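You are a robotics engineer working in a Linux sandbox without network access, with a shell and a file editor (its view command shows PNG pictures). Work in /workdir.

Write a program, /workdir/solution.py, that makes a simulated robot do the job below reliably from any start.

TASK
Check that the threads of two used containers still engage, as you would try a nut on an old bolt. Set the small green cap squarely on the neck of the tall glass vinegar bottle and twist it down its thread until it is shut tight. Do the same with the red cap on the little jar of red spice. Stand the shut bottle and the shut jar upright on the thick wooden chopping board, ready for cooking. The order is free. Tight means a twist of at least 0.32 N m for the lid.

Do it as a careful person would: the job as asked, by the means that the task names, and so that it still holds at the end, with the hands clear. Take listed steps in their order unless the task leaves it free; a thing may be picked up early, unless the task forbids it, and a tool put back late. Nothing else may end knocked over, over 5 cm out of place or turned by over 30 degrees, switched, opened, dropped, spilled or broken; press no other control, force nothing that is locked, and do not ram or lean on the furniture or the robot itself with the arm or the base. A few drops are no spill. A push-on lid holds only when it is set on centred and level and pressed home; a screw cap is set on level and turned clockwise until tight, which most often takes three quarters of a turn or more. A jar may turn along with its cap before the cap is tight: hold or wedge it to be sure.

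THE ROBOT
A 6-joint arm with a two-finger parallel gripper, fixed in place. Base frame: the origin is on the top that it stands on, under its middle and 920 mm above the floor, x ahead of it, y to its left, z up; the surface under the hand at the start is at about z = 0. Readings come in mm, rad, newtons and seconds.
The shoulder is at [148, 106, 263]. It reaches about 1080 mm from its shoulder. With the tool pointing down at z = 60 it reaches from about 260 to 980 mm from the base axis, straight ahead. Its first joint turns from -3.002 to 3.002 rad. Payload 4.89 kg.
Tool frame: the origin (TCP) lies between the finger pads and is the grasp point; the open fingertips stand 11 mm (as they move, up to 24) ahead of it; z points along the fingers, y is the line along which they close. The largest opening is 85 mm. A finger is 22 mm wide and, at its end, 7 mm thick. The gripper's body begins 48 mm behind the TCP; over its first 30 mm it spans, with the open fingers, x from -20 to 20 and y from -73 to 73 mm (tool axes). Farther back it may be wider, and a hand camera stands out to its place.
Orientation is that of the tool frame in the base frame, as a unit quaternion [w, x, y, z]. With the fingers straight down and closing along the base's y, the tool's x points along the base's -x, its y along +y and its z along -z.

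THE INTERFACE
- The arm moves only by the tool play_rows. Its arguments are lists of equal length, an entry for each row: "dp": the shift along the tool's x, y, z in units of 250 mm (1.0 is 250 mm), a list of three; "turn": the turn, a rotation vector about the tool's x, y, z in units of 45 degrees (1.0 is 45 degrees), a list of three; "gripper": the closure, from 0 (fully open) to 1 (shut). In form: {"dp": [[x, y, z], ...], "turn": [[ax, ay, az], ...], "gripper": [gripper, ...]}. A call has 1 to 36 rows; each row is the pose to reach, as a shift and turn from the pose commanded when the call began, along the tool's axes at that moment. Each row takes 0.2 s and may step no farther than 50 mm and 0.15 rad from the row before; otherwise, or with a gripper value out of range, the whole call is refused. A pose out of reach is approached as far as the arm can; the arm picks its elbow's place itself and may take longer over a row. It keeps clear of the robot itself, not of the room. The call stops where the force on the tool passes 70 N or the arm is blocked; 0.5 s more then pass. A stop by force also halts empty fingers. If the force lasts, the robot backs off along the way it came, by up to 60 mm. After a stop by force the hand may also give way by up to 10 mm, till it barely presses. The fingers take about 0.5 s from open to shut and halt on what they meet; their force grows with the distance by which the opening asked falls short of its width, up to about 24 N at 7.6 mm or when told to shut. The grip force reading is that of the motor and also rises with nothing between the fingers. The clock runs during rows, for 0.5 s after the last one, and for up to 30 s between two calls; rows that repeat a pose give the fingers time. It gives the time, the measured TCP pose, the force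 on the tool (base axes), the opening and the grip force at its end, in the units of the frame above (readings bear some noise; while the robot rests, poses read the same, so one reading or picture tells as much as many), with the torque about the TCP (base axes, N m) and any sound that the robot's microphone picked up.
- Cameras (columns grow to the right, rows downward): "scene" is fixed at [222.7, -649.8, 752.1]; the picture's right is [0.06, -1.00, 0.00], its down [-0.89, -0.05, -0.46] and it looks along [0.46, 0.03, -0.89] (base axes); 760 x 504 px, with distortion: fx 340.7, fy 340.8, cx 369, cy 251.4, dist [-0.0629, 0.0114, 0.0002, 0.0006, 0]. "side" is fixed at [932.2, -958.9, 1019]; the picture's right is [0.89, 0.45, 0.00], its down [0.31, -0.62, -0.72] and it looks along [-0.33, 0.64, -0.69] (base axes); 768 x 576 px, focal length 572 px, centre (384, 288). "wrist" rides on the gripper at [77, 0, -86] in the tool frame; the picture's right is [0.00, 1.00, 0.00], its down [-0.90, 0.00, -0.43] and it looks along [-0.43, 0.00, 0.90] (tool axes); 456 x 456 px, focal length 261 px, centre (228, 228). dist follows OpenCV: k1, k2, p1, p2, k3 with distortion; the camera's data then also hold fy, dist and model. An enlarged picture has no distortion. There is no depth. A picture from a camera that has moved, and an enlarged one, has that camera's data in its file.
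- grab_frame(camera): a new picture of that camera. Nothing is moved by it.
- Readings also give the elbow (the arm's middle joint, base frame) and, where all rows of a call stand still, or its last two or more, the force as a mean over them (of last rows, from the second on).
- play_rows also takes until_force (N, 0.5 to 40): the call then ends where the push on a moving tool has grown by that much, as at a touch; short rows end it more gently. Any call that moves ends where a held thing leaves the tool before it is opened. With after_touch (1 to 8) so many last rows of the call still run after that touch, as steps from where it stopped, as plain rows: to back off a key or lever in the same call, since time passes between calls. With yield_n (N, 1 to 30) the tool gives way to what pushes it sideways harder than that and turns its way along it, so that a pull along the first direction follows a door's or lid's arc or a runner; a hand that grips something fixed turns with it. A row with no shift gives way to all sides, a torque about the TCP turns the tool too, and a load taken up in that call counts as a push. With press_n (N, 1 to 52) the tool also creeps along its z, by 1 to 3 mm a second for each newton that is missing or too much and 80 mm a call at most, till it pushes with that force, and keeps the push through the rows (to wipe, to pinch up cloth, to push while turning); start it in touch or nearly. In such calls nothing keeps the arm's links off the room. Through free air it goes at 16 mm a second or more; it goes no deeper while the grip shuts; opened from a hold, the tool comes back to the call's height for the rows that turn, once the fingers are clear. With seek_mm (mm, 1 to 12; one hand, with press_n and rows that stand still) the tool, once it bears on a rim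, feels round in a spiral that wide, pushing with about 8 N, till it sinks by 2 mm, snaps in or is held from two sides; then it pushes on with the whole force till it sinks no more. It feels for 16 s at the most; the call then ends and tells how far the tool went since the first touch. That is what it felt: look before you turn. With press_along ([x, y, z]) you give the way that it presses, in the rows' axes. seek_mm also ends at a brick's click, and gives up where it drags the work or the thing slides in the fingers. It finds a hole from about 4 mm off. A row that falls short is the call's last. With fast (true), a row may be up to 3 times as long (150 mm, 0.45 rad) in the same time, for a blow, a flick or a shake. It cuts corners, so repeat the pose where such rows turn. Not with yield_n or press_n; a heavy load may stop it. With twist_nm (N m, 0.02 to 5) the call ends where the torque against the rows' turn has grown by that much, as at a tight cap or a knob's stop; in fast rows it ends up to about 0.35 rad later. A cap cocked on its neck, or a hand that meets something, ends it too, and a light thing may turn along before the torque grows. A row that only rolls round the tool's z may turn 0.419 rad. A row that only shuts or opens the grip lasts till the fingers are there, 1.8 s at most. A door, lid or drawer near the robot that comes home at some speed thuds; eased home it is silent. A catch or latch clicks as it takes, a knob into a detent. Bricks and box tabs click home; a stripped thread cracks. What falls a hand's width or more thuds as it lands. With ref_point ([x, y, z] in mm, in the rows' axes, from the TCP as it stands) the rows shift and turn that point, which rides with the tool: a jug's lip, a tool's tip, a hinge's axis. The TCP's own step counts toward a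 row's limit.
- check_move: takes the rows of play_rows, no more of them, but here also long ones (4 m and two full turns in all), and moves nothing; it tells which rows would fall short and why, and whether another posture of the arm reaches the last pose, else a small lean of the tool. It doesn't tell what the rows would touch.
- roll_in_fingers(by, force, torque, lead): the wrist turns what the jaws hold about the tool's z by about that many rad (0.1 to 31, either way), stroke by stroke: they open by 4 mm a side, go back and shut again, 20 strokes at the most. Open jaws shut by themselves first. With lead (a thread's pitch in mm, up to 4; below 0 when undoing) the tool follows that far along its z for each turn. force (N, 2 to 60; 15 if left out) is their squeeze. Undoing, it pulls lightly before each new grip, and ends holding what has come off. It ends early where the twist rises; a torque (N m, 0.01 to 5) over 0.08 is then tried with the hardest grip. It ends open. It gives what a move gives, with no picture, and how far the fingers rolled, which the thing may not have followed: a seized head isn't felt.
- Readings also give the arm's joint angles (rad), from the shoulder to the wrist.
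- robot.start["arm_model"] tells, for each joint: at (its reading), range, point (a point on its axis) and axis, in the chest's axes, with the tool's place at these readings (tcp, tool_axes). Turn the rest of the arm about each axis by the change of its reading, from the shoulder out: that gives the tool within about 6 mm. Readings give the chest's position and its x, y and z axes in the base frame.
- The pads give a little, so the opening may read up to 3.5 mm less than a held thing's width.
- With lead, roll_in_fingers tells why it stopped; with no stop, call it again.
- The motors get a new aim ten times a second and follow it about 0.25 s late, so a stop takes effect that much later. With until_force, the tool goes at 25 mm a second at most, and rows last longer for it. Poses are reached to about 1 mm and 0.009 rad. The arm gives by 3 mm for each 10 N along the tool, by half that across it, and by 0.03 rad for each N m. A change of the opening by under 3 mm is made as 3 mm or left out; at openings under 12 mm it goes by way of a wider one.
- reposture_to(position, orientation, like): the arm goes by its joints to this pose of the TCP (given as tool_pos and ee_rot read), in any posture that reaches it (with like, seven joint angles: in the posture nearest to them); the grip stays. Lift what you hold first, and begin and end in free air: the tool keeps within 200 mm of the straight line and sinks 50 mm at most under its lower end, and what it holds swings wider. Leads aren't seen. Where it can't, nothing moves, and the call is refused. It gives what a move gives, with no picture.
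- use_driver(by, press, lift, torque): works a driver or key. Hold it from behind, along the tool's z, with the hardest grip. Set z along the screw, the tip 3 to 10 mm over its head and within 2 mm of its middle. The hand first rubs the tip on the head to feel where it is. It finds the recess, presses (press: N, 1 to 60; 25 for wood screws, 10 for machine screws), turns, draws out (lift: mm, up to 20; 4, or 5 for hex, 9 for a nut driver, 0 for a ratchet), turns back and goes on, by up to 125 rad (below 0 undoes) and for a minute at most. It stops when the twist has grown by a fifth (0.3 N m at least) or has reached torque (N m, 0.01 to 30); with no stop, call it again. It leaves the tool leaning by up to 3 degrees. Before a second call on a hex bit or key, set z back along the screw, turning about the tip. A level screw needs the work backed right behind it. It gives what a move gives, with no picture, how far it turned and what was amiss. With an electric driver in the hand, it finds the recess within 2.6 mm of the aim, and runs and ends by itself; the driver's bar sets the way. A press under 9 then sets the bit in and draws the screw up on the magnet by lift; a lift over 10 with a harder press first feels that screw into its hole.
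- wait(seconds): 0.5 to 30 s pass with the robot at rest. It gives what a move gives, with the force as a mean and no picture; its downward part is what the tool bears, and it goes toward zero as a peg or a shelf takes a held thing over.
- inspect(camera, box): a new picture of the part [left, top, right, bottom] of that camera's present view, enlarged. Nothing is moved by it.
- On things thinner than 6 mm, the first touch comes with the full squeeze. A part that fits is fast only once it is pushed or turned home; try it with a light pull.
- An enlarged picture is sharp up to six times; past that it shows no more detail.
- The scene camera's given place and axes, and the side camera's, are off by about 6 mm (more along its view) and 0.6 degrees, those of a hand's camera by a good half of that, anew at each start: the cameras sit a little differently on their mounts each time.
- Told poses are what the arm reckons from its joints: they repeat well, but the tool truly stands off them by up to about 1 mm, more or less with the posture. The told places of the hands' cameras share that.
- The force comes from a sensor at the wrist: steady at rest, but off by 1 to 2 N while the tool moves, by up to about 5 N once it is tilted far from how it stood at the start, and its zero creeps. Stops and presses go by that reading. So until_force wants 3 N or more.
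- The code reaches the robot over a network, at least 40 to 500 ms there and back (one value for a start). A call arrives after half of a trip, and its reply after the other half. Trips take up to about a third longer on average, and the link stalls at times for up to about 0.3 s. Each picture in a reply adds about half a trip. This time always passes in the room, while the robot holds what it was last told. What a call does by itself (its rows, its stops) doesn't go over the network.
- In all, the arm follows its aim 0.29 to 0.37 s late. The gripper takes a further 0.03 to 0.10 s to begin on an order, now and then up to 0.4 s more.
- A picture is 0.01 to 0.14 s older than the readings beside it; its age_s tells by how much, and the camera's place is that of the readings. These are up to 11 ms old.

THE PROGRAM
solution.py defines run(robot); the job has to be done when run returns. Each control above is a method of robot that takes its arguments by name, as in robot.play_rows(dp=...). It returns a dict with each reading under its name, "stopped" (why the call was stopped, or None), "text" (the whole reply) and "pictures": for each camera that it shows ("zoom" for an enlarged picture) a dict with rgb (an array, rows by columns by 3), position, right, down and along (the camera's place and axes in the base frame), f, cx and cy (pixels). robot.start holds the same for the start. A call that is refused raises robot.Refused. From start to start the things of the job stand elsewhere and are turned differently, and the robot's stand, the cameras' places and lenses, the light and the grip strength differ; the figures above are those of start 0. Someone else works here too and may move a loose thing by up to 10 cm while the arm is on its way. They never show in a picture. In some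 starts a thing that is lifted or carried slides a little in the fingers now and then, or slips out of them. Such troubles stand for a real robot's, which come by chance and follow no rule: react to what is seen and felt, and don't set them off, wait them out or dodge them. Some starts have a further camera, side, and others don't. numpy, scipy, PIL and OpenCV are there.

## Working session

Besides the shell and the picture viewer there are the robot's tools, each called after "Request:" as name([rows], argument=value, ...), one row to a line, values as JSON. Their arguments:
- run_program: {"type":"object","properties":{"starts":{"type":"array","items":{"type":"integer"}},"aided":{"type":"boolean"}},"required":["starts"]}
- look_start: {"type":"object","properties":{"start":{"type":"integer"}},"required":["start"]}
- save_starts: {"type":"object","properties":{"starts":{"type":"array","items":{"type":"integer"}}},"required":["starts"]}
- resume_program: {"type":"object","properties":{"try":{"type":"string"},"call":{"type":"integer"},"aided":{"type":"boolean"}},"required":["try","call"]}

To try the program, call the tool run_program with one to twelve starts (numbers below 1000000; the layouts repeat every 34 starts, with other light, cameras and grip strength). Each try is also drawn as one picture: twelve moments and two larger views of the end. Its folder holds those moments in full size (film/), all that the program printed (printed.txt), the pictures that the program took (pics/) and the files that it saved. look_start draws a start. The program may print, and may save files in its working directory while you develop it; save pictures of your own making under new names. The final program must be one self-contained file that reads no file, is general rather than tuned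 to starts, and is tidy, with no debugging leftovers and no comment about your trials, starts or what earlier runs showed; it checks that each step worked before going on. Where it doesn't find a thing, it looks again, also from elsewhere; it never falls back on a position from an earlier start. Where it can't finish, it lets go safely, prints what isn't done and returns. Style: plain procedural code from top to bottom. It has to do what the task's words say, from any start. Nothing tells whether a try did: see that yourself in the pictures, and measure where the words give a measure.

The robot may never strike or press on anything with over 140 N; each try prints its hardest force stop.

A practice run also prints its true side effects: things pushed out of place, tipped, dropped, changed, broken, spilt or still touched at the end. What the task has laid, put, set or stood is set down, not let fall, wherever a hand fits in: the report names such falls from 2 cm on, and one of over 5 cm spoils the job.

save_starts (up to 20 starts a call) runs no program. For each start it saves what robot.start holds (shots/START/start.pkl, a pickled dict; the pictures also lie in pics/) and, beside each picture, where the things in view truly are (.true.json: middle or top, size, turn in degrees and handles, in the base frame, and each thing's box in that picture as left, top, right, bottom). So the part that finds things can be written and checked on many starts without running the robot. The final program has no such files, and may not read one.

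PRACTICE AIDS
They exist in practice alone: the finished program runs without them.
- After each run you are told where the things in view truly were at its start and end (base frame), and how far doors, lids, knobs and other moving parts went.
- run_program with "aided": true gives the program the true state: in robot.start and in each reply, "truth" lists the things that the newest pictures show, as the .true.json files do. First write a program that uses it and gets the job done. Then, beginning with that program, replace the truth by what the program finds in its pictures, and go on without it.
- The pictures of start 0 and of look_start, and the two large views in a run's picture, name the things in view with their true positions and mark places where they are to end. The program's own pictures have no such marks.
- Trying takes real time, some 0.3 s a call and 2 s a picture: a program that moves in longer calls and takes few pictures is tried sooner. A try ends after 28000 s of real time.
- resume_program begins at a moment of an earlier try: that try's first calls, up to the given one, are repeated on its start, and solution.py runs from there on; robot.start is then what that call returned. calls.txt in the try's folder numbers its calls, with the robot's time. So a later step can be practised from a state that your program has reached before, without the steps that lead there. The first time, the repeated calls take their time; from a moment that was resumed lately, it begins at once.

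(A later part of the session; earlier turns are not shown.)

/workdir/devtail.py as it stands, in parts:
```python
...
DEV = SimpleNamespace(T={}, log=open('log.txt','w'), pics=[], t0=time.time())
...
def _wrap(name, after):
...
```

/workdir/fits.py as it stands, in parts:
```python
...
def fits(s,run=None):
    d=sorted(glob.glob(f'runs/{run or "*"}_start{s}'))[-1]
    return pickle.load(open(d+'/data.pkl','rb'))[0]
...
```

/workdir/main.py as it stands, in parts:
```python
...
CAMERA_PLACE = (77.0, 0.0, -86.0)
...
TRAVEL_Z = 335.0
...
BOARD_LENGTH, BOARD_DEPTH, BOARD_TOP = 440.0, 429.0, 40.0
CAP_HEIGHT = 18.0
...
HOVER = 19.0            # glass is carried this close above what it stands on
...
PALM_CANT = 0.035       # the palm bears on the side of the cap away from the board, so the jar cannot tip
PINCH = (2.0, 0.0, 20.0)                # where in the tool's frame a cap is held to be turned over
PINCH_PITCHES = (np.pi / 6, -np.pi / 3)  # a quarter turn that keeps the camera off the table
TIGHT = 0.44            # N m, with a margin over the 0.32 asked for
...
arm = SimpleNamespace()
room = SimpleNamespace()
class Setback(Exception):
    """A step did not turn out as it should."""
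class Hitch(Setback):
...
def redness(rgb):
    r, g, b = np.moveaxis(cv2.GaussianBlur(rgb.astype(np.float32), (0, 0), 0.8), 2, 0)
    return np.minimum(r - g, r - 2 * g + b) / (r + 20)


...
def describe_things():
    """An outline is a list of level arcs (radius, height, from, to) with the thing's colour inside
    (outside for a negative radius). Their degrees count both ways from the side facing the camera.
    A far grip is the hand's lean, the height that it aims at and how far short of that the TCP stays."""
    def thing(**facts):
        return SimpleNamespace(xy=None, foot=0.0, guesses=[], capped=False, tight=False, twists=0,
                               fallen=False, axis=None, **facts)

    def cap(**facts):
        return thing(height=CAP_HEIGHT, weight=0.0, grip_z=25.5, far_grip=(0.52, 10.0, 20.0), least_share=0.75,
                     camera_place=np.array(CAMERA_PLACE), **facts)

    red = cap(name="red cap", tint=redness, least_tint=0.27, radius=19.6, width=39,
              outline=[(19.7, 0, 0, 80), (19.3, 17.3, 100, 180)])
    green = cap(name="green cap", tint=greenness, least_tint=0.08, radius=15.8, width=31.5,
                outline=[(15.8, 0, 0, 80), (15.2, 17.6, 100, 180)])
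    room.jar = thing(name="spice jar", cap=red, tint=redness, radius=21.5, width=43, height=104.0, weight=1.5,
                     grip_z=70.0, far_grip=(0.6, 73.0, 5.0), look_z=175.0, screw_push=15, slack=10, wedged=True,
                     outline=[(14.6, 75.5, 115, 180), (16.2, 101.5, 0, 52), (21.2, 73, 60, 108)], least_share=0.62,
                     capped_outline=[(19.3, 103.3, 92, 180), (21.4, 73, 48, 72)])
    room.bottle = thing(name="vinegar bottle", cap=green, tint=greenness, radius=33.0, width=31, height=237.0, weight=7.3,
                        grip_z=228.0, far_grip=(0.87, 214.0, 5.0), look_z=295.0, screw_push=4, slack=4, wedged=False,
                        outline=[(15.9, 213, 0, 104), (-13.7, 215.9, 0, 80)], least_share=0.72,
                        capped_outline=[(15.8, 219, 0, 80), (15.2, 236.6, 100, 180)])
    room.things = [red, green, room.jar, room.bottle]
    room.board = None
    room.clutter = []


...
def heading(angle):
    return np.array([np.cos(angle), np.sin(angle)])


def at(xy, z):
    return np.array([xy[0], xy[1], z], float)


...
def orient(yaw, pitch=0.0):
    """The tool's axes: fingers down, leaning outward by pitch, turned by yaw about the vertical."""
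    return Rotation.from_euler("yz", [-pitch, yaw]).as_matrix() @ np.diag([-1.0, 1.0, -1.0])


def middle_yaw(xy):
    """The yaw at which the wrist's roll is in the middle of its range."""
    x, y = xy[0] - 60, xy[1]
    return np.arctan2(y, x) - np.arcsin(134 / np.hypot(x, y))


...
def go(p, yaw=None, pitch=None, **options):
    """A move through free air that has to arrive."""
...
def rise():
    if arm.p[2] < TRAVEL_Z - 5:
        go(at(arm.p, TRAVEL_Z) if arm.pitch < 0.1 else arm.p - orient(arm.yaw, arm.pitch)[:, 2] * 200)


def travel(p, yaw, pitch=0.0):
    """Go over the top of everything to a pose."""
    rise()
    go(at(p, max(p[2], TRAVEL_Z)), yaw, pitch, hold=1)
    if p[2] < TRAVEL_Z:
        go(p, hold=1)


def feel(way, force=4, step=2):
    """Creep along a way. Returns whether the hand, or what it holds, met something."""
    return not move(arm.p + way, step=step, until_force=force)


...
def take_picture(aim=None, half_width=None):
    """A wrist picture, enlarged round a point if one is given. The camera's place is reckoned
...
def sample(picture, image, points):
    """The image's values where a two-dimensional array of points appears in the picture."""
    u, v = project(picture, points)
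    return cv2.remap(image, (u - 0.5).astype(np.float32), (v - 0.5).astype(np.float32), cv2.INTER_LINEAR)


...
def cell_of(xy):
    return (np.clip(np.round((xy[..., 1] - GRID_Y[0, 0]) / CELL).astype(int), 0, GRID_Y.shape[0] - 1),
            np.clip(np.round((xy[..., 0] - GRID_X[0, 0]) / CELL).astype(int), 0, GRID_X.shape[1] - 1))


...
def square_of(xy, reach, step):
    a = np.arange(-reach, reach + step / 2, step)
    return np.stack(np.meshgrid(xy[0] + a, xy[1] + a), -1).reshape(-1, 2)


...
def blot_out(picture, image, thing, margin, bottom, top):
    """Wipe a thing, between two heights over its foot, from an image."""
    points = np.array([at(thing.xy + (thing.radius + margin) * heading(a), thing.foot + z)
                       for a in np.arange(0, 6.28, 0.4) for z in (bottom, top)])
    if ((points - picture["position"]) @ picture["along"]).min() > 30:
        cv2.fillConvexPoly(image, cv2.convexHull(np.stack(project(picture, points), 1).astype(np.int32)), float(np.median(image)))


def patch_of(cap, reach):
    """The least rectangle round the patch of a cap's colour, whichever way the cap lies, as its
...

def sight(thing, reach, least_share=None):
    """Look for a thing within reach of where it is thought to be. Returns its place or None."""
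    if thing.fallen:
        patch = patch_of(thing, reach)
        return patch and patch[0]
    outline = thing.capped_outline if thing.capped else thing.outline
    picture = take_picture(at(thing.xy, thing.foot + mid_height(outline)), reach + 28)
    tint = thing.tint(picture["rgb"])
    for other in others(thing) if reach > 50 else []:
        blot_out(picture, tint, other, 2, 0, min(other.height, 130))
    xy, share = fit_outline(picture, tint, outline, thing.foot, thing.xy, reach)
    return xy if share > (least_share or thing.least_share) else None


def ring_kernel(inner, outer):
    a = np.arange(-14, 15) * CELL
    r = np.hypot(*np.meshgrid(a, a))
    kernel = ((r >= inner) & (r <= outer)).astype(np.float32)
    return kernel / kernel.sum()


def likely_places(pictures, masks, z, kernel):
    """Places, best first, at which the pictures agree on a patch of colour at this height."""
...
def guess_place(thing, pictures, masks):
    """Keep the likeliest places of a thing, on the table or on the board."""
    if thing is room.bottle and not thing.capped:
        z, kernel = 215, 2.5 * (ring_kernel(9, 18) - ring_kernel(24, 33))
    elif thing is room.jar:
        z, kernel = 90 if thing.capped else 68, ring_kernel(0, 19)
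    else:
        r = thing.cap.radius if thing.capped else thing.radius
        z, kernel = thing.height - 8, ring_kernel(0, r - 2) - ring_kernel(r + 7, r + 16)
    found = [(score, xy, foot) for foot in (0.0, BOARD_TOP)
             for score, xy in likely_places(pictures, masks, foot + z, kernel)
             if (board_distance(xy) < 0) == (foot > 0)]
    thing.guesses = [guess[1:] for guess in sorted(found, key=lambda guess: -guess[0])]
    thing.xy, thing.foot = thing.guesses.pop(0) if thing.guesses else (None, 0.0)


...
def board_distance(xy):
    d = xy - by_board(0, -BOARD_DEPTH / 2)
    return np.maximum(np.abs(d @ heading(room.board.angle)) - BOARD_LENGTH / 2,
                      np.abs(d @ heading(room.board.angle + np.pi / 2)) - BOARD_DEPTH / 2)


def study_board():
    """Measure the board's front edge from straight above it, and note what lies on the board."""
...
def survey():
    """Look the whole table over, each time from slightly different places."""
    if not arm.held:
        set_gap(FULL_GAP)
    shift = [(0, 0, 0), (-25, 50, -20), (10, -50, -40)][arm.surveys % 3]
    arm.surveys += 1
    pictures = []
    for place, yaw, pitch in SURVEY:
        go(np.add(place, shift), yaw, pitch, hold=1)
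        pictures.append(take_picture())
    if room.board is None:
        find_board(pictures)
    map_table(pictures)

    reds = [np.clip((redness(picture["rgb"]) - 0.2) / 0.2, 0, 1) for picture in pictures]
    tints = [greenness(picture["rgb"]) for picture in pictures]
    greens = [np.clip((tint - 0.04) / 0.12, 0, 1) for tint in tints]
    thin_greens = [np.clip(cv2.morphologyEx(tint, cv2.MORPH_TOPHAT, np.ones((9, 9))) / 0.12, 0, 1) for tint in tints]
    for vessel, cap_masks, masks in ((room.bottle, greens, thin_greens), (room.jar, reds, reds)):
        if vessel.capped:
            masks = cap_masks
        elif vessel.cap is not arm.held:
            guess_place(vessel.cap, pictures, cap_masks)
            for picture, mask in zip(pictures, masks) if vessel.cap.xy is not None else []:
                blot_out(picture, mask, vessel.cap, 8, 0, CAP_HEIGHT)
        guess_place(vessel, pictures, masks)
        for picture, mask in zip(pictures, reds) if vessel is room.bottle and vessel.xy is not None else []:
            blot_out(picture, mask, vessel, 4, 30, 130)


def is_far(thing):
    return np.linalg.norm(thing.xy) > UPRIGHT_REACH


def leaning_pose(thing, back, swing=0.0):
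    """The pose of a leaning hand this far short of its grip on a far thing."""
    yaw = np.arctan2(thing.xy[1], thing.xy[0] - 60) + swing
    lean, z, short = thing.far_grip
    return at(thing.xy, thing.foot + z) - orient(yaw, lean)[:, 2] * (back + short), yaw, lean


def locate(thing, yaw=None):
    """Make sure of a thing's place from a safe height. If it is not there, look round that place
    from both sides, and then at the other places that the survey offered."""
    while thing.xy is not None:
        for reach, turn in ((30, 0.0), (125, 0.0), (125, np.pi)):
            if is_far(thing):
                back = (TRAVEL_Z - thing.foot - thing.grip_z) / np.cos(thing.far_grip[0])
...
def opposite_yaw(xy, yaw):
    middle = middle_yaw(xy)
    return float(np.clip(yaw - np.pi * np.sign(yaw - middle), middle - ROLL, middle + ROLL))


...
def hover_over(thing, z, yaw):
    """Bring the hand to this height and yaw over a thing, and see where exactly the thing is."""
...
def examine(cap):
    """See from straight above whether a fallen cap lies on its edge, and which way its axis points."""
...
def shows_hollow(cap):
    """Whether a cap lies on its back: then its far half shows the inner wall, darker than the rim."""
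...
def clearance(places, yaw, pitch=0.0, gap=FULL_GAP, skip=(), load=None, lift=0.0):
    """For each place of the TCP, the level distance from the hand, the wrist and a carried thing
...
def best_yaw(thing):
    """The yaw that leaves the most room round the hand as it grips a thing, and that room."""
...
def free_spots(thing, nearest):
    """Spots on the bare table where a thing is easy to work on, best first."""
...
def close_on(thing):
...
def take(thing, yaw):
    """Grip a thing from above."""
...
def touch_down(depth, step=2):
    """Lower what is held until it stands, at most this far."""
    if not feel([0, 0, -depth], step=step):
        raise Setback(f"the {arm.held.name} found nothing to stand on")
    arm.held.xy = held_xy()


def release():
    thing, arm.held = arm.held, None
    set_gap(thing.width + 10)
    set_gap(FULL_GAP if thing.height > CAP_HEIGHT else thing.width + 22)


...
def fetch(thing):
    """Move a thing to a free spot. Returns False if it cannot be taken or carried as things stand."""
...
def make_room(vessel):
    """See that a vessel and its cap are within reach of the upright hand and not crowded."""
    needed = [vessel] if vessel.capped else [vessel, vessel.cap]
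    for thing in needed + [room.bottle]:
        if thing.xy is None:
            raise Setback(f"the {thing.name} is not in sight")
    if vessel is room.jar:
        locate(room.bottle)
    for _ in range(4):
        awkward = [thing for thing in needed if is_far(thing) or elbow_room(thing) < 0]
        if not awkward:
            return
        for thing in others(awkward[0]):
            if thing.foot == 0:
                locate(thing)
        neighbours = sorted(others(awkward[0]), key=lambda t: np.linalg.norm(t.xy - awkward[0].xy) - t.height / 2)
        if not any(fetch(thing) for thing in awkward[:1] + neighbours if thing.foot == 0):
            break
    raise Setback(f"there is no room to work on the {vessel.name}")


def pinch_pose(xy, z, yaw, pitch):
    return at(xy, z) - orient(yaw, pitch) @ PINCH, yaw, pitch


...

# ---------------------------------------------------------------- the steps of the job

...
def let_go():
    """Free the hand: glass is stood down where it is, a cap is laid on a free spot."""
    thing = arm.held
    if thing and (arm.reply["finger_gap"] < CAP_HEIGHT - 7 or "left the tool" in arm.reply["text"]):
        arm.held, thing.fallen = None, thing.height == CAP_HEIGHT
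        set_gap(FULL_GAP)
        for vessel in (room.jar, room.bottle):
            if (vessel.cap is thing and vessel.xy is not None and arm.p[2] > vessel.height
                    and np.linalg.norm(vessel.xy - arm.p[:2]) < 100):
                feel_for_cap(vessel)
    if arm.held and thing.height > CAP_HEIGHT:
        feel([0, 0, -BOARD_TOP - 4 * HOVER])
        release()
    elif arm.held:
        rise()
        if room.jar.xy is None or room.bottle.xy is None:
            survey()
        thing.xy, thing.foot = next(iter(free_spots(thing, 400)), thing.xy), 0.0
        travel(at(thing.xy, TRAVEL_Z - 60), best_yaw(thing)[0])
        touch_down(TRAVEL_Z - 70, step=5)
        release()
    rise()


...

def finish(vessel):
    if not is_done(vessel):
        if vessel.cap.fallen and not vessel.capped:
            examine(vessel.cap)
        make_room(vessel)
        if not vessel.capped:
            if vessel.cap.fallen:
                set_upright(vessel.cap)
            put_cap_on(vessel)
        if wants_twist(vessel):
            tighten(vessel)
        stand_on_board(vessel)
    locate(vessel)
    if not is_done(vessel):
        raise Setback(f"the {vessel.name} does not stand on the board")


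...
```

View /workdir/v/s155.png

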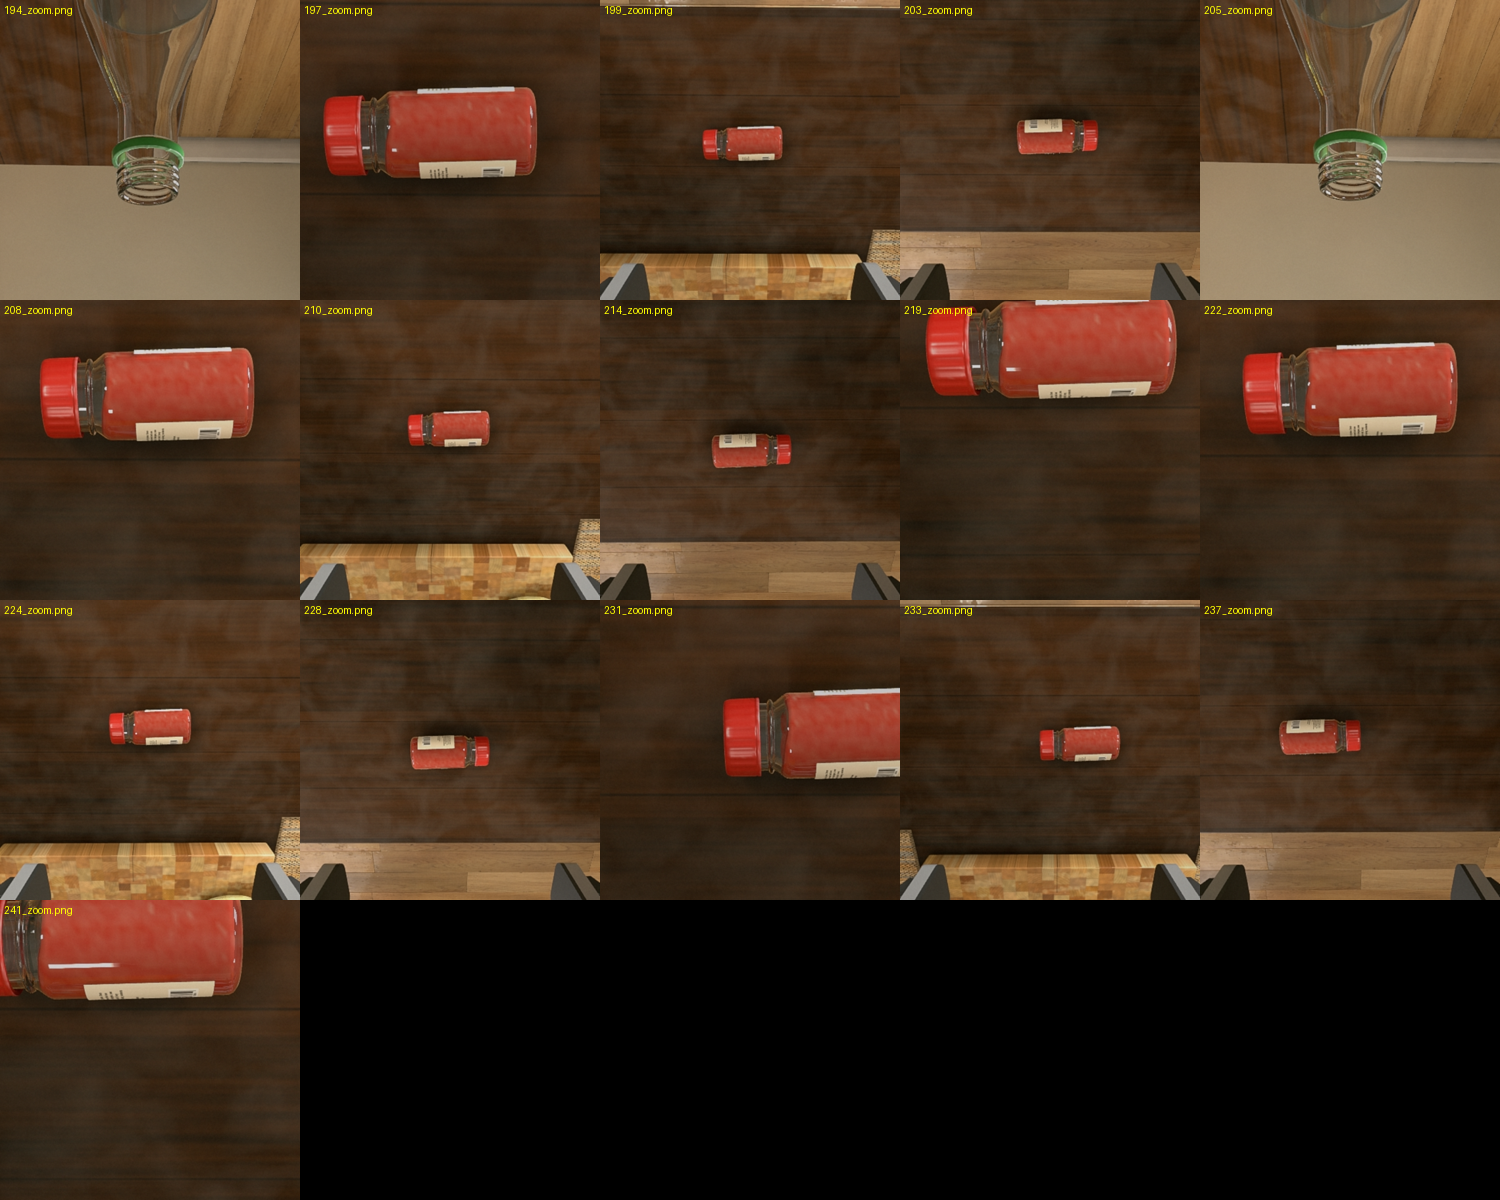

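View /workdir/v/s134.png

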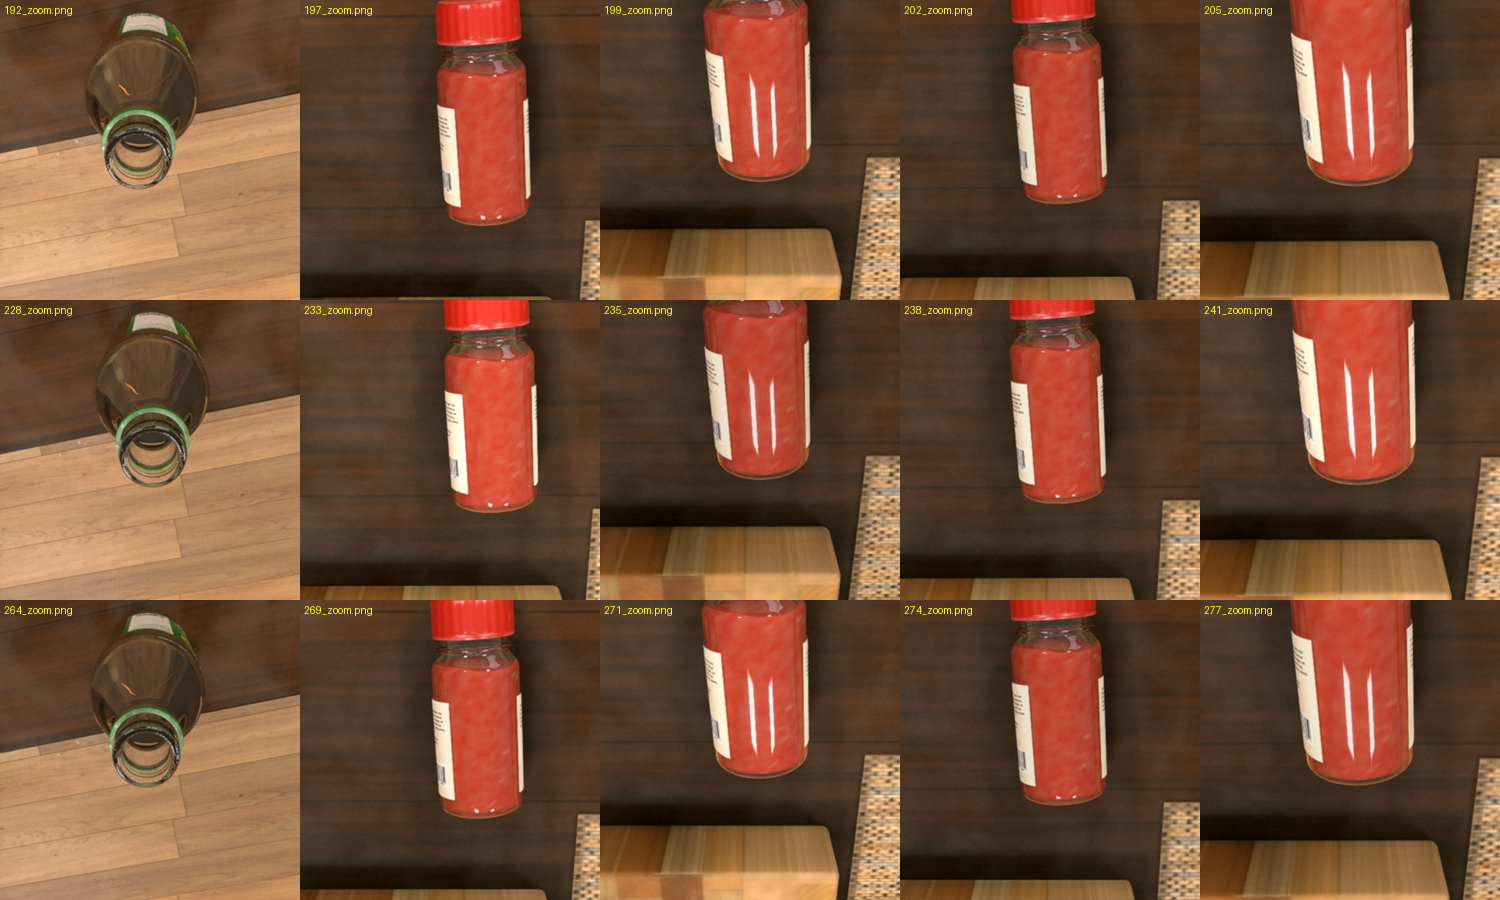

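```bash
cd /workdir; cat runs/052_start155/pics/197_zoom.json; echo; cat runs/052_start155/pics/176_wrist.json; echo
cat > t24.py <<'EOF'
import json, glob, sys, time, numpy as np, cv2
from PIL import Image
import main as m
from main import *
def load(f):
    j = json.load(open(f[:-4] + '.json'))
    c = {k: np.array(j[k], float) for k in ('position', 'right', 'down', 'along')}
    c.update(f=j['f'], cx=j['cx'], cy=j['cy'], rgb=np.array(Image.open(f).convert('RGB')))
    return c
BANDS = [(1, 19.6, (89, 95, 101), (-60, -20, 20, 60)), (-1, 15, (78, 82), (-40, 0, 40)), (1, 21.5, (60, 66), (-60, -20, 20, 60)),
         (1, 21.5, (4, 8), (-60, -20, 20, 60)), (-1, 28, range(7, 100, 10), (-90, 90))]
def fit(picture, xy, foot, reach):
    red = cv2.GaussianBlur((redness(picture["rgb"]) > 0.27).astype(np.float32), (0, 0), 2.5 * picture["f"] / (picture["position"][2] - foot))
    marks = np.array([(52 - h, r * np.sin(a), 21.5 + r * np.cos(a), sign / len(hs) / len(degs)) for sign, r, hs, degs in BANDS for h in hs for a in np.radians(degs)])
    centres = square_of(xy, reach, max(1.0, reach / 40))
    centres = np.c_[centres, np.full(len(centres), foot)]
    angles = np.radians(np.arange(0, 360, 3.0))
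    scores = np.array([sample(picture, red, centres[:, None] + Rotation.from_euler('z', a).apply(marks[:, :3])) @ marks[:, 3] for a in angles])
    a, c = np.unravel_index(scores.argmax(), scores.shape)
    rev = scores[(np.abs((angles - angles[a] + np.pi) % (2 * np.pi) - np.pi) > 1)].max()
    return centres[c, :2], np.degrees(angles[a]), scores.max(), rev
if __name__ == '__main__':
    for run, a, b, xy in (('052_start155', 176, 242, (446, -59)), ('046_start134', 173, 242, (502, -144))):
        for f in sorted(glob.glob(f'runs/{run}/pics/*.png')):
            n = int(f.split('/')[-1][:3])
            if a <= n <= b:
                p = load(f); t = time.time(); r = fit(p, np.array(xy, float), 0.0, 30)
                print(f[-14:], p['position'].round(), r[0], r[1], '%.2f rev %.2f  %.1fs' % (r[2], r[3], time.time() - t))
EOF
python t24.py
```

```text
{"position": [456.6, 24.0, 420.3], "right": [1.0, 0.0088, -0.0023], "down": [0.009, -0.9024, 0.4309], "along": [0.0017, -0.4309, -0.9024], "f": 1188.4, "cx": 232.6, "cy": 497.0, "age_s": 0.054}
{"position": [375.4, -202.6, 535.2], "right": [1.0, 0.0069, -0.0034], "down": [0.0076, -0.9045, 0.4263], "along": [-0.0001, -0.4263, -0.9046], "f": 260.6, "cx": 228.0, "cy": 228.0, "age_s": 0.033}
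/176_wrist.png [ 375. -203.  535.] [444. -78.] 0.0 1.59 rev 1.29  0.8s
/178_wrist.png [ 302. -127.  535.] [446. -62.] 0.0 1.98 rev 1.34  0.8s
/180_wrist.png [329. 111. 536.] [448. -56.] 3.0000000000000004 2.14 rev 1.43  0.8s
/182_wrist.png [524. 111. 519.] [449. -57.] 3.0000000000000004 0.89 rev 0.68  0.7s
/184_wrist.png [ 491. -120.  527.] [447. -62.] 3.0000000000000004 2.12 rev 1.35  0.8s
/187_wrist.png [662. -99. 499.] [416. -89.] 0.0 0.00 rev 0.00  0.8s
/189_wrist.png [690. 110. 493.] [416. -89.] 0.0 0.00 rev 0.00  0.8s
/191_wrist.png [ 424. -263.  485.] [416. -89.] 0.0 0.00 rev 0.00  0.7s
s/194_zoom.png [814.  38. 346.] [416. -89.] 0.0 0.00 rev 0.00  0.8s
s/197_zoom.png [457.  24. 420.] [445. -57.] 3.0000000000000004 2.46 rev 1.58  0.8s
s/199_zoom.png [457.  24. 420.] [445. -56.] 3.0000000000000004 2.46 rev 1.53  0.8s
s/203_zoom.png [ 458. -130.  420.] [448. -59.] 3.0000000000000004 2.42 rev 1.40  0.8s
s/205_zoom.png [820.  37. 345.] [416. -89.] 0.0 0.00 rev 0.00  1.0s
s/208_zoom.png [448.   6. 420.] [445. -57.] 3.0000000000000004 2.45 rev 1.58  0.8s
s/210_zoom.png [448.   6. 420.] [445. -57.] 3.0000000000000004 2.43 rev 1.56  0.8s
s/214_zoom.png [ 449. -148.  420.] [448. -59.] 3.0000000000000004 2.39 rev 1.40  0.9s
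s/219_zoom.png [447.   2. 229.] [446. -55.] 3.0000000000000004 2.43 rev 1.56  1.0s
s/222_zoom.png [448.   2. 420.] [445. -57.] 3.0000000000000004 2.45 rev 1.58  0.8s
s/224_zoom.png [448.   2. 420.] [445. -57.] 3.0000000000000004 2.44 rev 1.54  0.9s
s/228_zoom.png [ 448. -152.  420.] [448. -59.] 3.0000000000000004 2.41 rev 1.40  0.8s
s/231_zoom.png [409.  24. 420.] [445. -57.] 0.0 1.66 rev 1.27  0.8s
s/233_zoom.png [409.  24. 420.] [445. -56.] 3.0000000000000004 2.36 rev 1.54  0.7s
s/237_zoom.png [ 409. -130.  420.] [447. -59.] 3.0000000000000004 2.33 rev 1.43  0.8s
s/241_zoom.png [467.   7. 230.] [445. -58.] 0.0 1.51 rev 1.41  0.9s
/173_wrist.png [ 374. -203.  535.] [ 532. -134.] 267.0 1.25 rev 1.01  0.8s
/175_wrist.png [ 302. -127.  535.] [ 532. -138.] 279.0 1.36 rev 1.16  0.8s
/177_wrist.png [329. 110. 535.] [ 480. -114.] 6.000000000000001 0.96 rev 0.95  0.8s
/179_wrist.png [523. 110. 518.] [ 528. -141.] 75.0 1.17 rev 1.14  0.9s
/182_wrist.png [ 490. -121.  527.] [ 532. -139.] 258.0 1.52 rev 1.22  0.9s
/184_wrist.png [ 661. -101.  499.] [ 472. -174.] 0.0 0.00 rev 0.00  0.8s
/186_wrist.png [689. 109. 493.] [ 472. -174.] 0.0 0.00 rev 0.00  0.8s
/189_wrist.png [ 366. -263.  485.] [ 517. -172.] 14.999999999999998 1.00 rev 0.98  0.9s
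s/192_zoom.png [734. -35. 420.] [ 472. -174.] 0.0 0.00 rev 0.00  0.9s
s/197_zoom.png [534. -62. 420.] [ 532. -135.] 297.0 1.10 rev 0.99  0.9s
s/199_zoom.png [546. -72. 229.] [ 532. -137.] 300.0 1.05 rev 0.97  1.0s
s/202_zoom.png [546. -72. 420.] [ 532. -135.] 297.0 1.14 rev 1.00  0.9s
s/205_zoom.png [548. -72. 229.] [ 532. -137.] 300.0 0.98 rev 0.96  0.8s
/210_wrist.png [ 409. -304.  515.] [ 532. -139.] 297.0 0.75 rev 0.64  0.8s
/212_wrist.png [ 336. -228.  515.] [ 532. -137.] 279.0 1.45 rev 1.16  0.7s
/214_wrist.png [363.  10. 515.] [ 532. -143.] 78.0 1.19 rev 0.97  0.9s
/216_wrist.png [558.   9. 499.] [ 532. -140.] 279.0 1.25 rev 1.21  0.8s
/218_wrist.png [ 525. -221.  507.] [ 532. -138.] 285.0 1.61 rev 1.28  0.9s
/221_wrist.png [ 696. -201.  478.] [ 472. -174.] 0.0 0.00 rev 0.00  0.8s
/223_wrist.png [724.   9. 473.] [ 472. -174.] 0.0 0.00 rev 0.00  0.8s
/225_wrist.png [ 365. -256.  485.] [ 512. -174.] 18.0 0.99 rev 0.92  0.8s
s/228_zoom.png [740. -34. 420.] [ 472. -174.] 0.0 0.00 rev 0.00  0.9s
s/233_zoom.png [531. -67. 420.] [ 532. -136.] 297.0 1.11 rev 0.99  0.8s
s/235_zoom.png [545. -72. 229.] [ 532. -138.] 300.0 1.06 rev 0.98  0.9s
s/238_zoom.png [546. -72. 420.] [ 532. -136.] 297.0 1.14 rev 1.00  0.9s
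s/241_zoom.png [548. -73. 228.] [ 532. -137.] 300.0 0.99 rev 0.96  0.7s
```

```bash
cd /workdir; cat > t25.py <<'EOF'
from t24 import *
import pickle
m.describe_things(); arm.held=None
for f in sorted(glob.glob('runs/046_start134/pics/*_zoom.png')):
    n = int(f.split('/')[-1][:3])
    if 195 <= n <= 242:
        p = load(f); r = fit(p, np.array([540., -140]), 0.0, 60)
        print(f[-14:], p['position'].round(), r[0], r[1], '%.2f rev %.2f' % (r[2], r[3]))
# survey guesses
for run in ('052_start155', '046_start134'):
    fs = [f for f in sorted(glob.glob(f'runs/{run}/pics/*_wrist.png')) if int(f.split('/')[-1][:3]) > 170]
    for i in range(0, 24, 8):
        ps = [load(f) for f in fs[i:i + 7]]
        reds = [np.clip((redness(p["rgb"]) - 0.2) / 0.2, 0, 1) for p in ps]
        for z in (25, 65, 90):
            print(run, i, z, [(round(s, 2), xy) for s, xy in likely_places(ps, reds, z, ring_kernel(0, 19))])
EOF
python t25.py
```

```text
s/197_zoom.png [534. -62. 420.] [ 550.5 -134. ] 273.0 2.42 rev 1.68
s/199_zoom.png [546. -72. 229.] [ 550.5 -134. ] 270.0 1.64 rev 1.57
s/202_zoom.png [546. -72. 420.] [ 550.5 -135.5] 273.0 2.05 rev 1.69
s/205_zoom.png [548. -72. 229.] [ 550.5 -134. ] 270.0 1.64 rev 1.57
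s/228_zoom.png [740. -34. 420.] [ 480. -200.] 0.0 0.00 rev 0.00
s/233_zoom.png [531. -67. 420.] [ 550.5 -134. ] 273.0 2.14 rev 1.69
s/235_zoom.png [545. -72. 229.] [ 550.5 -134. ] 270.0 1.65 rev 1.57
s/238_zoom.png [546. -72. 420.] [ 550.5 -134. ] 273.0 1.86 rev 1.70
s/241_zoom.png [548. -73. 228.] [ 550.5 -135.5] 270.0 1.63 rev 1.57
052_start155 0 25 [(0.65, array([477., -54.])), (0.56, array([405., -60.]))]
052_start155 0 65 [(0.53, array([462., -54.])), (0.42, array([408., -57.]))]
052_start155 0 90 [(0.39, array([456., -54.])), (0.3, array([405., -54.]))]
052_start155 8 25 [(0.6, array([477., -51.])), (0.53, array([405., -60.]))]
052_start155 8 65 [(0.48, array([441., -57.])), (0.34, array([396., -63.])), (0.34, array([486., -60.]))]
052_start155 8 90 [(0.33, array([438., -63.])), (0.23, array([393., -66.])), (0.22, array([483., -69.]))]
052_start155 16 25 [(0.63, array([444., -57.])), (0.54, array([489., -54.])), (0.5, array([399., -60.]))]
052_start155 16 65 [(0.52, array([453., -57.])), (0.43, array([408., -60.]))]
052_start155 16 90 [(0.38, array([459., -57.])), (0.32, array([411., -60.]))]
046_start134 0 25 [(0.69, array([543., -99.])), (0.56, array([ 552., -144.])), (0.38, array([ 552., -189.]))]
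046_start134 0 65 [(0.59, array([534., -96.])), (0.58, array([ 543., -159.]))]
046_start134 0 90 [(0.51, array([ 534., -141.])), (0.44, array([528., -96.]))]
046_start134 8 25 [(0.71, array([ 549., -135.])), (0.61, array([540., -90.])), (0.48, array([ 552., -180.]))]
046_start134 8 65 [(0.68, array([ 540., -141.])), (0.56, array([537., -96.])), (0.27, array([ 543., -186.]))]
046_start134 8 90 [(0.53, array([ 534., -147.])), (0.44, array([ 525., -102.]))]
046_start134 16 25 [(0.71, array([540., -99.])), (0.58, array([ 552., -144.])), (0.33, array([ 552., -189.]))]
046_start134 16 65 [(0.61, array([534., -96.])), (0.58, array([ 543., -141.])), (0.27, array([ 543., -186.]))]
046_start134 16 90 [(0.51, array([ 537., -144.])), (0.47, array([531., -96.]))]
```

```bash
cd /workdir; cat > t26.py <<'EOF'
from t24 import *
out=[]
for d in sorted(glob.glob('runs/05[12]_*')):
    f = sorted(glob.glob(d + '/pics/*_zoom.png'))[-1]
    p = load(f)
    H, W = p['rgb'].shape[:2]
    ray = p['along'] + p['right'] * (W / 2 - p['cx']) / p['f'] + p['down'] * (H / 2 - p['cy']) / p['f']
    xy = (p['position'] + ray * (128 - p['position'][2]) / ray[2])[:2]
    r = fit(p, xy, 40.0, 60)
    print(d[-3:], '%.2f' % r[2], end=' | ')
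EOF
python t26.py; grep -l "Trying" runs/0[45]*/printed.txt | tr '\n' ' '
```

```text
136 0.98 | 137 0.99 | 138 0.98 | 139 0.98 | 140 0.98 | 141 0.98 | 142 0.98 | 143 0.99 | 144 0.98 | 145 0.98 | 146 0.98 | 147 0.99 | 148 0.99 | 149 0.98 | 150 0.98 | 151 0.99 | 152 0.98 | 153 0.98 | 154 0.98 | 155 0.00 | 156 0.99 | 157 0.98 | 158 0.99 | 159 0.99 | runs/044_start13/printed.txt runs/044_start20/printed.txt runs/044_start27/printed.txt runs/044_start7/printed.txt runs/044_start9/printed.txt runs/045_start25/printed.txt runs/046_start134/printed.txt runs/050_start11/printed.txt runs/052_start153/printed.txt runs/052_start155/printed.txt 
```

```bash
cd /workdir; python - <<'EOF'
s = open('main.py').read()
def rep(a, b, n=1):
    global s
    assert s.count(a) == n, (a, s.count(a))
    s = s.replace(a, b)

rep('''PINCH = (2.0, 0.0, 20.0)                # where in the tool's frame a cap is held to be turned over
''', '')
rep('''    A far grip is the hand's lean, the height that it aims at and how far short of that the TCP stays."""''',
    '''    A far grip is the hand's lean, the height that it aims at and how far short of that the TCP stays.
    A pinch is where in the tool's frame a thing is held to be turned over. The jar on its side is
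    known by bands (red or not, radius, distances from its foot, degrees from its upper side)."""''')
rep('''                     camera_place=np.array(CAMERA_PLACE), **facts)''',
    '''                     cap=None, pinch=(2.0, 0.0, 20.0), camera_place=np.array(CAMERA_PLACE), **facts)''')
rep('''    room.things = [red, green, room.jar, room.bottle]
''', '''    room.lying = thing(name="fallen jar", cap=None, radius=55.0, width=43, height=43.0, weight=1.5, grip_z=28.0,
                       far_grip=(0.52, 21.5, 10.0), pinch=(0.0, 0.0, 8.0), least_share=0.57,
                       bands=[(1, 19.6, (89, 95, 101), (-60, -20, 20, 60)), (-1, 15, (78, 82), (-40, 0, 40)),
                              (1, 21.5, (60, 66), (-60, -20, 20, 60)), (1, 21.5, (4, 8), (-60, -20, 20, 60)),
                              (-1, 28, range(7, 100, 10), (-90, 90))])
    room.things = [red, green, room.jar, room.bottle, room.lying]
''')
rep('''def sight(thing, reach, least_share=None):
    """Look for a thing within reach of where it is thought to be. Returns its place or None."""
    if thing.fallen:
        patch = patch_of(thing, reach)
        return patch and patch[0]
''', '''def fit_bands(lying, reach):
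    """Where the jar on its side fits best, the way its foot points, and how well it fits."""
    picture = take_picture(at(lying.xy, lying.foot + 30), reach + 60)
    red = cv2.GaussianBlur((redness(picture["rgb"]) > room.jar.cap.least_tint).astype(np.float32), (0, 0),
                           2.5 * picture["f"] / (picture["position"][2] - lying.foot))
    marks = np.array([(room.jar.height / 2 - h, r * np.sin(a), lying.width / 2 + r * np.cos(a), sign / len(heights) / len(degrees))
                      for sign, r, heights, degrees in lying.bands for h in heights for a in np.radians(degrees)])
    centres = np.insert(square_of(lying.xy, reach, max(1.0, reach / 40)), 2, lying.foot, axis=1)
    axes = np.radians(np.arange(0, 360, 3.0))
    scores = np.array([sample(picture, red, centres[:, None] + Rotation.from_euler("z", axis).apply(marks[:, :3])) @ marks[:, 3]
                       for axis in axes])
    axis, centre = np.unravel_index(scores.argmax(), scores.shape)
    return centres[centre, :2], axes[axis], scores.max() / 3


def sight(thing, reach, least_share=None):
    """Look for a thing within reach of where it is thought to be. Returns its place or None."""
    if thing.fallen:
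        patch = patch_of(thing, reach)
        return patch and patch[0]
    if thing is room.lying:
        xy, thing.axis, share = fit_bands(thing, reach)
        return xy if share > (least_share or thing.least_share) else None
''')
rep('''        z, kernel = 90 if thing.capped else 68, ring_kernel(0, 19)
''', '''        z, kernel = 90 if thing.capped else 68, ring_kernel(0, 19)
    elif thing is room.lying:
        z, kernel = 25, ring_kernel(0, 19)
''')
rep('''            blot_out(picture, mask, vessel, 4, 30, 130)

''', '''            blot_out(picture, mask, vessel, 4, 30, 130)
    if room.jar.capped and not arm.held:
        guess_place(room.lying, pictures, reds)
        see_if_jar_lies()


def see_if_jar_lies():
    """Settle whether the shut jar stands or lies on its side. Only from above do the two look unlike."""
    lying = room.lying
    for reach in (80, 20):
        if lying.xy is None or is_far(lying):
            lying.xy = None
            return
        lying.foot = BOARD_TOP * (board_distance(lying.xy) < 0)
        travel(at(lying.xy, TRAVEL_Z + lying.foot), middle_yaw(lying.xy) + 1.5)
        lying.xy = sight(lying, reach)
    if lying.xy is not None:
        room.jar.xy = None

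''')
rep('''    needed = [vessel] if vessel.capped else [vessel, vessel.cap]
''', '''    needed = [vessel, vessel.cap] if vessel.cap and not vessel.capped else [vessel]
''')
rep('''    if vessel is room.jar:
        locate(room.bottle)
''', '''    if vessel is not room.bottle:
        locate(room.bottle)
''')
a, b = s.index('def pinch_pose('), s.index('# ---------------------------------------------------------------- the steps of the job')
s = s[:a] + '''def pinch_pose(thing, place, yaw, pitch):
    return place - orient(yaw, pitch) @ thing.pinch, yaw, pitch


def turning_spot(thing):
    """A free spot and a yaw at which the hand has room there to lie over both ways. The bottle is
    moved if it leaves none."""
    for _ in range(3):
        for swing in (0.0, 0.4, -0.4, 0.8, -0.8):
            for spot in free_spots(thing, 480 + 110 * min(swing, 0)):
                yaw = middle_yaw(spot) + swing
                beyond = spot + np.outer(np.arange(0, 160, 20), heading(yaw))
                poses = [pinch_pose(thing, at(spot, thing.height / 2), yaw, pitch) for pitch in (0.0, -0.5, *PINCH_PITCHES)]
                if (np.linalg.norm(spot) < 700 and room.bare[cell_of(beyond)].min() > 25
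                        and all(clearance(*pose, gap=thing.width + 22, skip=[thing])[0] > 20 for pose in poses)):
                    return spot, yaw
        if room.bottle.foot > 0 or not fetch(room.bottle):
            break
    raise Setback(f"there is no room to turn the {thing.name} over")


def lay_at(thing, grip_yaw, spot, yaw):
    """Take a fallen thing to a spot on the table."""
    take(thing, grip_yaw)
    thing.foot = 0.0
    travel(at(spot, thing.grip_z + 25), yaw)
    touch_down(35)
    release()


def quarter_turn(thing, z, yaw):
    """Pinch a thing at height z with the hand leaning one way, and set it down leaning the other way."""
    spot, swing_z = thing.xy, thing.radius + 25
    go(arm.p + [0, 0, 20])
    go(*pinch_pose(thing, at(spot, z + 20), yaw, PINCH_PITCHES[0]), hold=1)
    go(*pinch_pose(thing, at(spot, z), yaw, PINCH_PITCHES[0]), step=5, hold=1)
    close_on(thing)
    for pitch in PINCH_PITCHES:
        go(*pinch_pose(thing, at(spot, swing_z), yaw, pitch), step=15, hold=1)
    touch_down(swing_z)
    thing.xy = spot
    release()


def straighten_hand():
    go(arm.p + [0, 0, 40])
    go(arm.p + [0, 0, 60], pitch=0.0)


def set_upright(cap):
    """Bring a fallen cap to lie with its opening down again: by two quarter turns from its back,
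    by one from its edge."""
    for _ in range(5):
        examine(cap)
        if cap.axis is None and not shows_hollow(cap):
            cap.fallen = False
            return
        spot, yaw = turning_spot(cap)
        lay_at(cap, best_yaw(cap)[0], spot, yaw)
        if cap.axis is None:
            quarter_turn(cap, CAP_HEIGHT / 2, yaw)
        quarter_turn(cap, cap.radius, yaw)
        straighten_hand()
    raise Setback(f"the {cap.name} does not come upright")


def stand_up(lying):
    """Lay the fallen jar on a free spot with its foot outward, and turn it onto its foot."""
    make_room(lying)
    spot, yaw = turning_spot(lying)
    grip_yaw = best_yaw(lying)[0]
    lay_at(lying, grip_yaw, spot, yaw if np.cos(grip_yaw - lying.axis) > 0 else opposite_yaw(spot, yaw))
    rise()
    lying.xy = hover_over(lying, lying.height + 40, yaw)
    if np.cos(yaw - lying.axis) < 0.9:
        raise Setback(f"the {lying.name} does not lie as it was put down")
    quarter_turn(lying, lying.width / 2, yaw)
    room.jar.xy, room.jar.foot, lying.xy = lying.xy, 0.0, None
    straighten_hand()
    study_board()


''' + s[b:]
rep('''    """Free the hand: glass is stood down where it is, a cap is laid on a free spot."""''',
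    '''    """Free the hand: upright glass is stood down where it is, anything else is laid on a free spot."""''')
rep('''    if arm.held and thing.height > CAP_HEIGHT:
        feel([0, 0, -BOARD_TOP - 4 * HOVER])''', '''    if arm.held and thing.cap:
        feel([0, 0, -BOARD_TOP - 4 * HOVER])''')
rep('''def finish(vessel):
''', '''def finish(vessel):
    if vessel is room.jar and room.lying.xy is not None:
        stand_up(room.lying)
''')
open('main.py', 'w').write(s)
EOF
python -c "import main"; diff <(grep -n "PINCH" main.py) /dev/null; cat lg
```

```text
1,5d0
< 34:PINCH_PITCHES = (np.pi / 6, -np.pi / 3)  # a quarter turn that keeps the camera off the table
< 932:                poses = [pinch_pose(thing, at(spot, thing.height / 2), yaw, pitch) for pitch in (0.0, -0.5, *PINCH_PITCHES)]
< 954:    go(*pinch_pose(thing, at(spot, z + 20), yaw, PINCH_PITCHES[0]), hold=1)
< 955:    go(*pinch_pose(thing, at(spot, z), yaw, PINCH_PITCHES[0]), step=5, hold=1)
< 957:    for pitch in PINCH_PITCHES:
#!/bin/bash
# lg START [grep pattern] : log of the newest run of that start
d=$(ls -d /workdir/runs/*_start$1 | tail -1); grep -E "${2:-.}" $d/log.txt | sed -E 's/array//g; s/\.0\b//g; s/ +/ /g; s/\[ /[/g' | cut -c1-${3:-200}
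```

```bash
cd /workdir; sed -i 's/^PINCH_PITCHES = (np.pi \/ 6, -np.pi \/ 3)  # /PINCH_PITCHES = (np.pi \/ 6, -np.pi \/ 3)   # /' main.py
cat >> devtail.py <<'EOF'
def _jar(): 
    j, l = DEV.T.get('spice jar', {}), DEV.T.get('red cap', {})
    return 'jar %s t%s cap %s' % (j.get('centre'), j.get('tilt'), l.get('centre'))
_wrap('fit_bands', lambda r, t, reach: 'reach %d %s axis %.0f score %.2f foot %d z %d | %s' % (reach, r[0], np.degrees(r[1]), 3 * r[2], t.foot, arm.p[2], _jar()))
_wrap('quarter_turn', lambda r, t, z, yaw: '%s %s %s' % (t.name, t.xy, {k: DEV.T[t.name if t.name in DEV.T else 'spice jar'][k] for k in ('centre', 'tilt')}))
_wrap('stand_up', lambda r, t: '%s %s t=%d' % (room.jar.xy, _jar(), arm.reply['time_s']))
EOF
cat > exp11.py <<'EOF'

_describe = describe_things
def describe_things():
    _describe(); room.jar.capped = room.jar.tight = True
EOF
./mke exp11.py
```

```text
(no output)
```

Request:
resume_program(try="052_start155", call=143, aided=true)

```text
start 155: the program crashed; ended at 298 s after 33 calls; force stops 0; side effects: spice jar tipped; spice jar is still touched; picture: runs/053_start155/film.png
truly, at the start (base frame, mm): vinegar bottle middle [1090.0, 50.0, 117.0], turned -122.0 degrees; spice jar middle [643.0, -69.0, 50.0], turned 25.0 degrees; chopping board middle [422.0, -460.0, 20.0], turned 180.0 degrees; glass water bowl middle [432.0, -460.0, 83.0], turned -180.0 degrees; peeled potato middle [569.0, -340.0, 63.0], turned -161.0 degrees
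truly, at the end (base frame, mm): vinegar bottle middle [1090.0, 50.0, 117.0], turned -122.0 degrees; spice jar middle [448.0, -59.0, 21.0], turned -88.0 degrees; chopping board middle [421.0, -462.0, 20.0], turned -180.0 degrees; lid middle [403.0, -61.0, 21.0], turned -88.0 degrees; peeled potato middle [568.0, -342.0, 63.0], turned -161.0 degrees; lid middle [780.0, -100.0, 9.0], turned 180.0 degrees; glass water bowl middle [431.0, -462.0, 83.0], turned -180.0 degrees; cloth drawer middle [850.0, -109.0, -139.0], slid to 0.0 (shut 0.0, open 350.0)
truly, parts that move: cloth drawer slides from 0 (shut) to 350 (open) mm: 0 at the start, 0 to 0 on the way, 0 at the end
Traceback (most recent call last):
  File "solution.py", line 1330, in run
    try: _run(_Spy(robot))
         ~~~~^^^^^^^^^^^^^
  File "solution.py", line 1243, in run
    finish(vessel)
    ~~~~~~^^^^^^^^
  File "solution.py", line 1211, in finish
    stand_up(room.lying)
    ~~~~~~~~^^^^^^^^^^^^
  File "solution.py", line 1289, in g
    try: r = f(*a, **k)
             ~^^^^^^^^^
  File "solution.py", line 991, in stand_up
    lay_at(lying, grip_yaw, spot, yaw if np.cos(grip_yaw - lying.axis) > 0 else opposite_yaw(spot, yaw))
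    ~~~~~~^^^^^^^^^^^^^^^^^^^^^^^^^^^^^^^^^^^^^^^^^^^^^^^^^^^^^^^^^^^^^^^^^^^^^^^^^^^^^^^^^^^^^^^^^^^^^^
  File "solution.py", line 943, in lay_at
    take(thing, grip_yaw)
    ~~~~^^^^^^^^^^^^^^^^^
  File "solution.py", line 810, in take
    close_on(thing)
    ~~~~~~~~^^^^^^^
  File "solution.py", line 1292, in g
    s = after(r, *a, **k)
  File "solution.py", line 1316, in <lambda>
    _wrap('close_on', lambda r, t: '%s gap %.1f f %.1f p %s %s' % (t.name, arm.reply['finger_gap'], arm.reply['grip_force'], measured()[0], _state(t)))
                                                                                                                                            ~~~~~~^^^
  File "solution.py", line 1280, in _state
    j, l = DEV.T.get(v.name), DEV.T.get(getattr(v, 'cap', v).name)
                                        ^^^^^^^^^^^^^^^^^^^^^^^^^
AttributeError: 'NoneType' object has no attribute 'name'
```

```bash
cd /workdir; sed -i "s/DEV.T.get(getattr(v, 'cap', v).name)/DEV.T.get((v.cap or v).name)/" devtail.py; ./mke exp11.py; ./lg 155
```

```text
 603 17 fit_bands reach 80 [447. -60.] axis 3 score 2.41 foot 0 z 335 | jar [448, -59, 22] t90 cap [404, -60, 22]
 611 19 fit_bands reach 20 [447. -61.] axis 3 score 2.36 foot 0 z 335 | jar [448, -59, 22] t90 cap [404, -60, 22]
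 611 19 survey red c None +0 | green [780. -105.] e[0. -5.] +1 | spice None +1 | vineg [1086. 48.] e[-4. -2.] +2 | falle [447. -61.] +1
 622 21 study_board [420. -245.8] 0.003 clutter 140 true [421, -462, 20]
 633 23 turning_spot (([490., -50.]), np.float64(-0.43047087160376685))
 655 27 fit_bands reach 30 [447. -58.] axis 3 score 2.35 foot 0 z 335 | jar [448, -59, 22] t90 cap [404, -60, 22]
 665 29 fit_bands reach 16 [447. -59.] axis 0 score 1.95 foot 0 z 83 | jar [448, -59, 22] t90 cap [404, -60, 22]
```

Request:
resume_program(try="052_start155", call=143, aided=true)

```text
start 155: the program ran to its end; ended at 901 s after 368 calls; force stops 0; side effects: spice jar tipped; picture: runs/054_start155/film.png
truly, at the start (base frame, mm): vinegar bottle middle [1090.0, 50.0, 117.0], turned -122.0 degrees; spice jar middle [643.0, -69.0, 50.0], turned 25.0 degrees; chopping board middle [422.0, -460.0, 20.0], turned 180.0 degrees; glass water bowl middle [432.0, -460.0, 83.0], turned -180.0 degrees; peeled potato middle [569.0, -340.0, 63.0], turned -161.0 degrees
truly, at the end (base frame, mm): vinegar bottle middle [1090.0, 50.0, 117.0], turned -122.0 degrees; spice jar middle [502.0, -66.0, 22.0], turned 67.0 degrees; chopping board middle [421.0, -462.0, 20.0], turned -180.0 degrees; lid middle [780.0, -100.0, 9.0], turned 180.0 degrees; measuring jug middle [1250.0, -280.0, 73.0], turned 180.0 degrees
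truly, parts that move: cloth drawer slides from 0 (shut) to 350 (open) mm: 0 at the start, 0 to 0 on the way, 0 at the end
Trying again: the fallen jar does not lie as it was put down
Trying again: the fallen jar does not lie as it was put down
Trying again: the fallen jar does not lie as it was put down
Trying again: the fallen jar does not lie as it was put down
Trying again: the fallen jar does not lie as it was put down
Trying again: the fallen jar does not lie as it was put down
Trying again: the fallen jar slipped out of the fingers
Trying again: the fallen jar slipped out of the fingers
DEV ABORT
```

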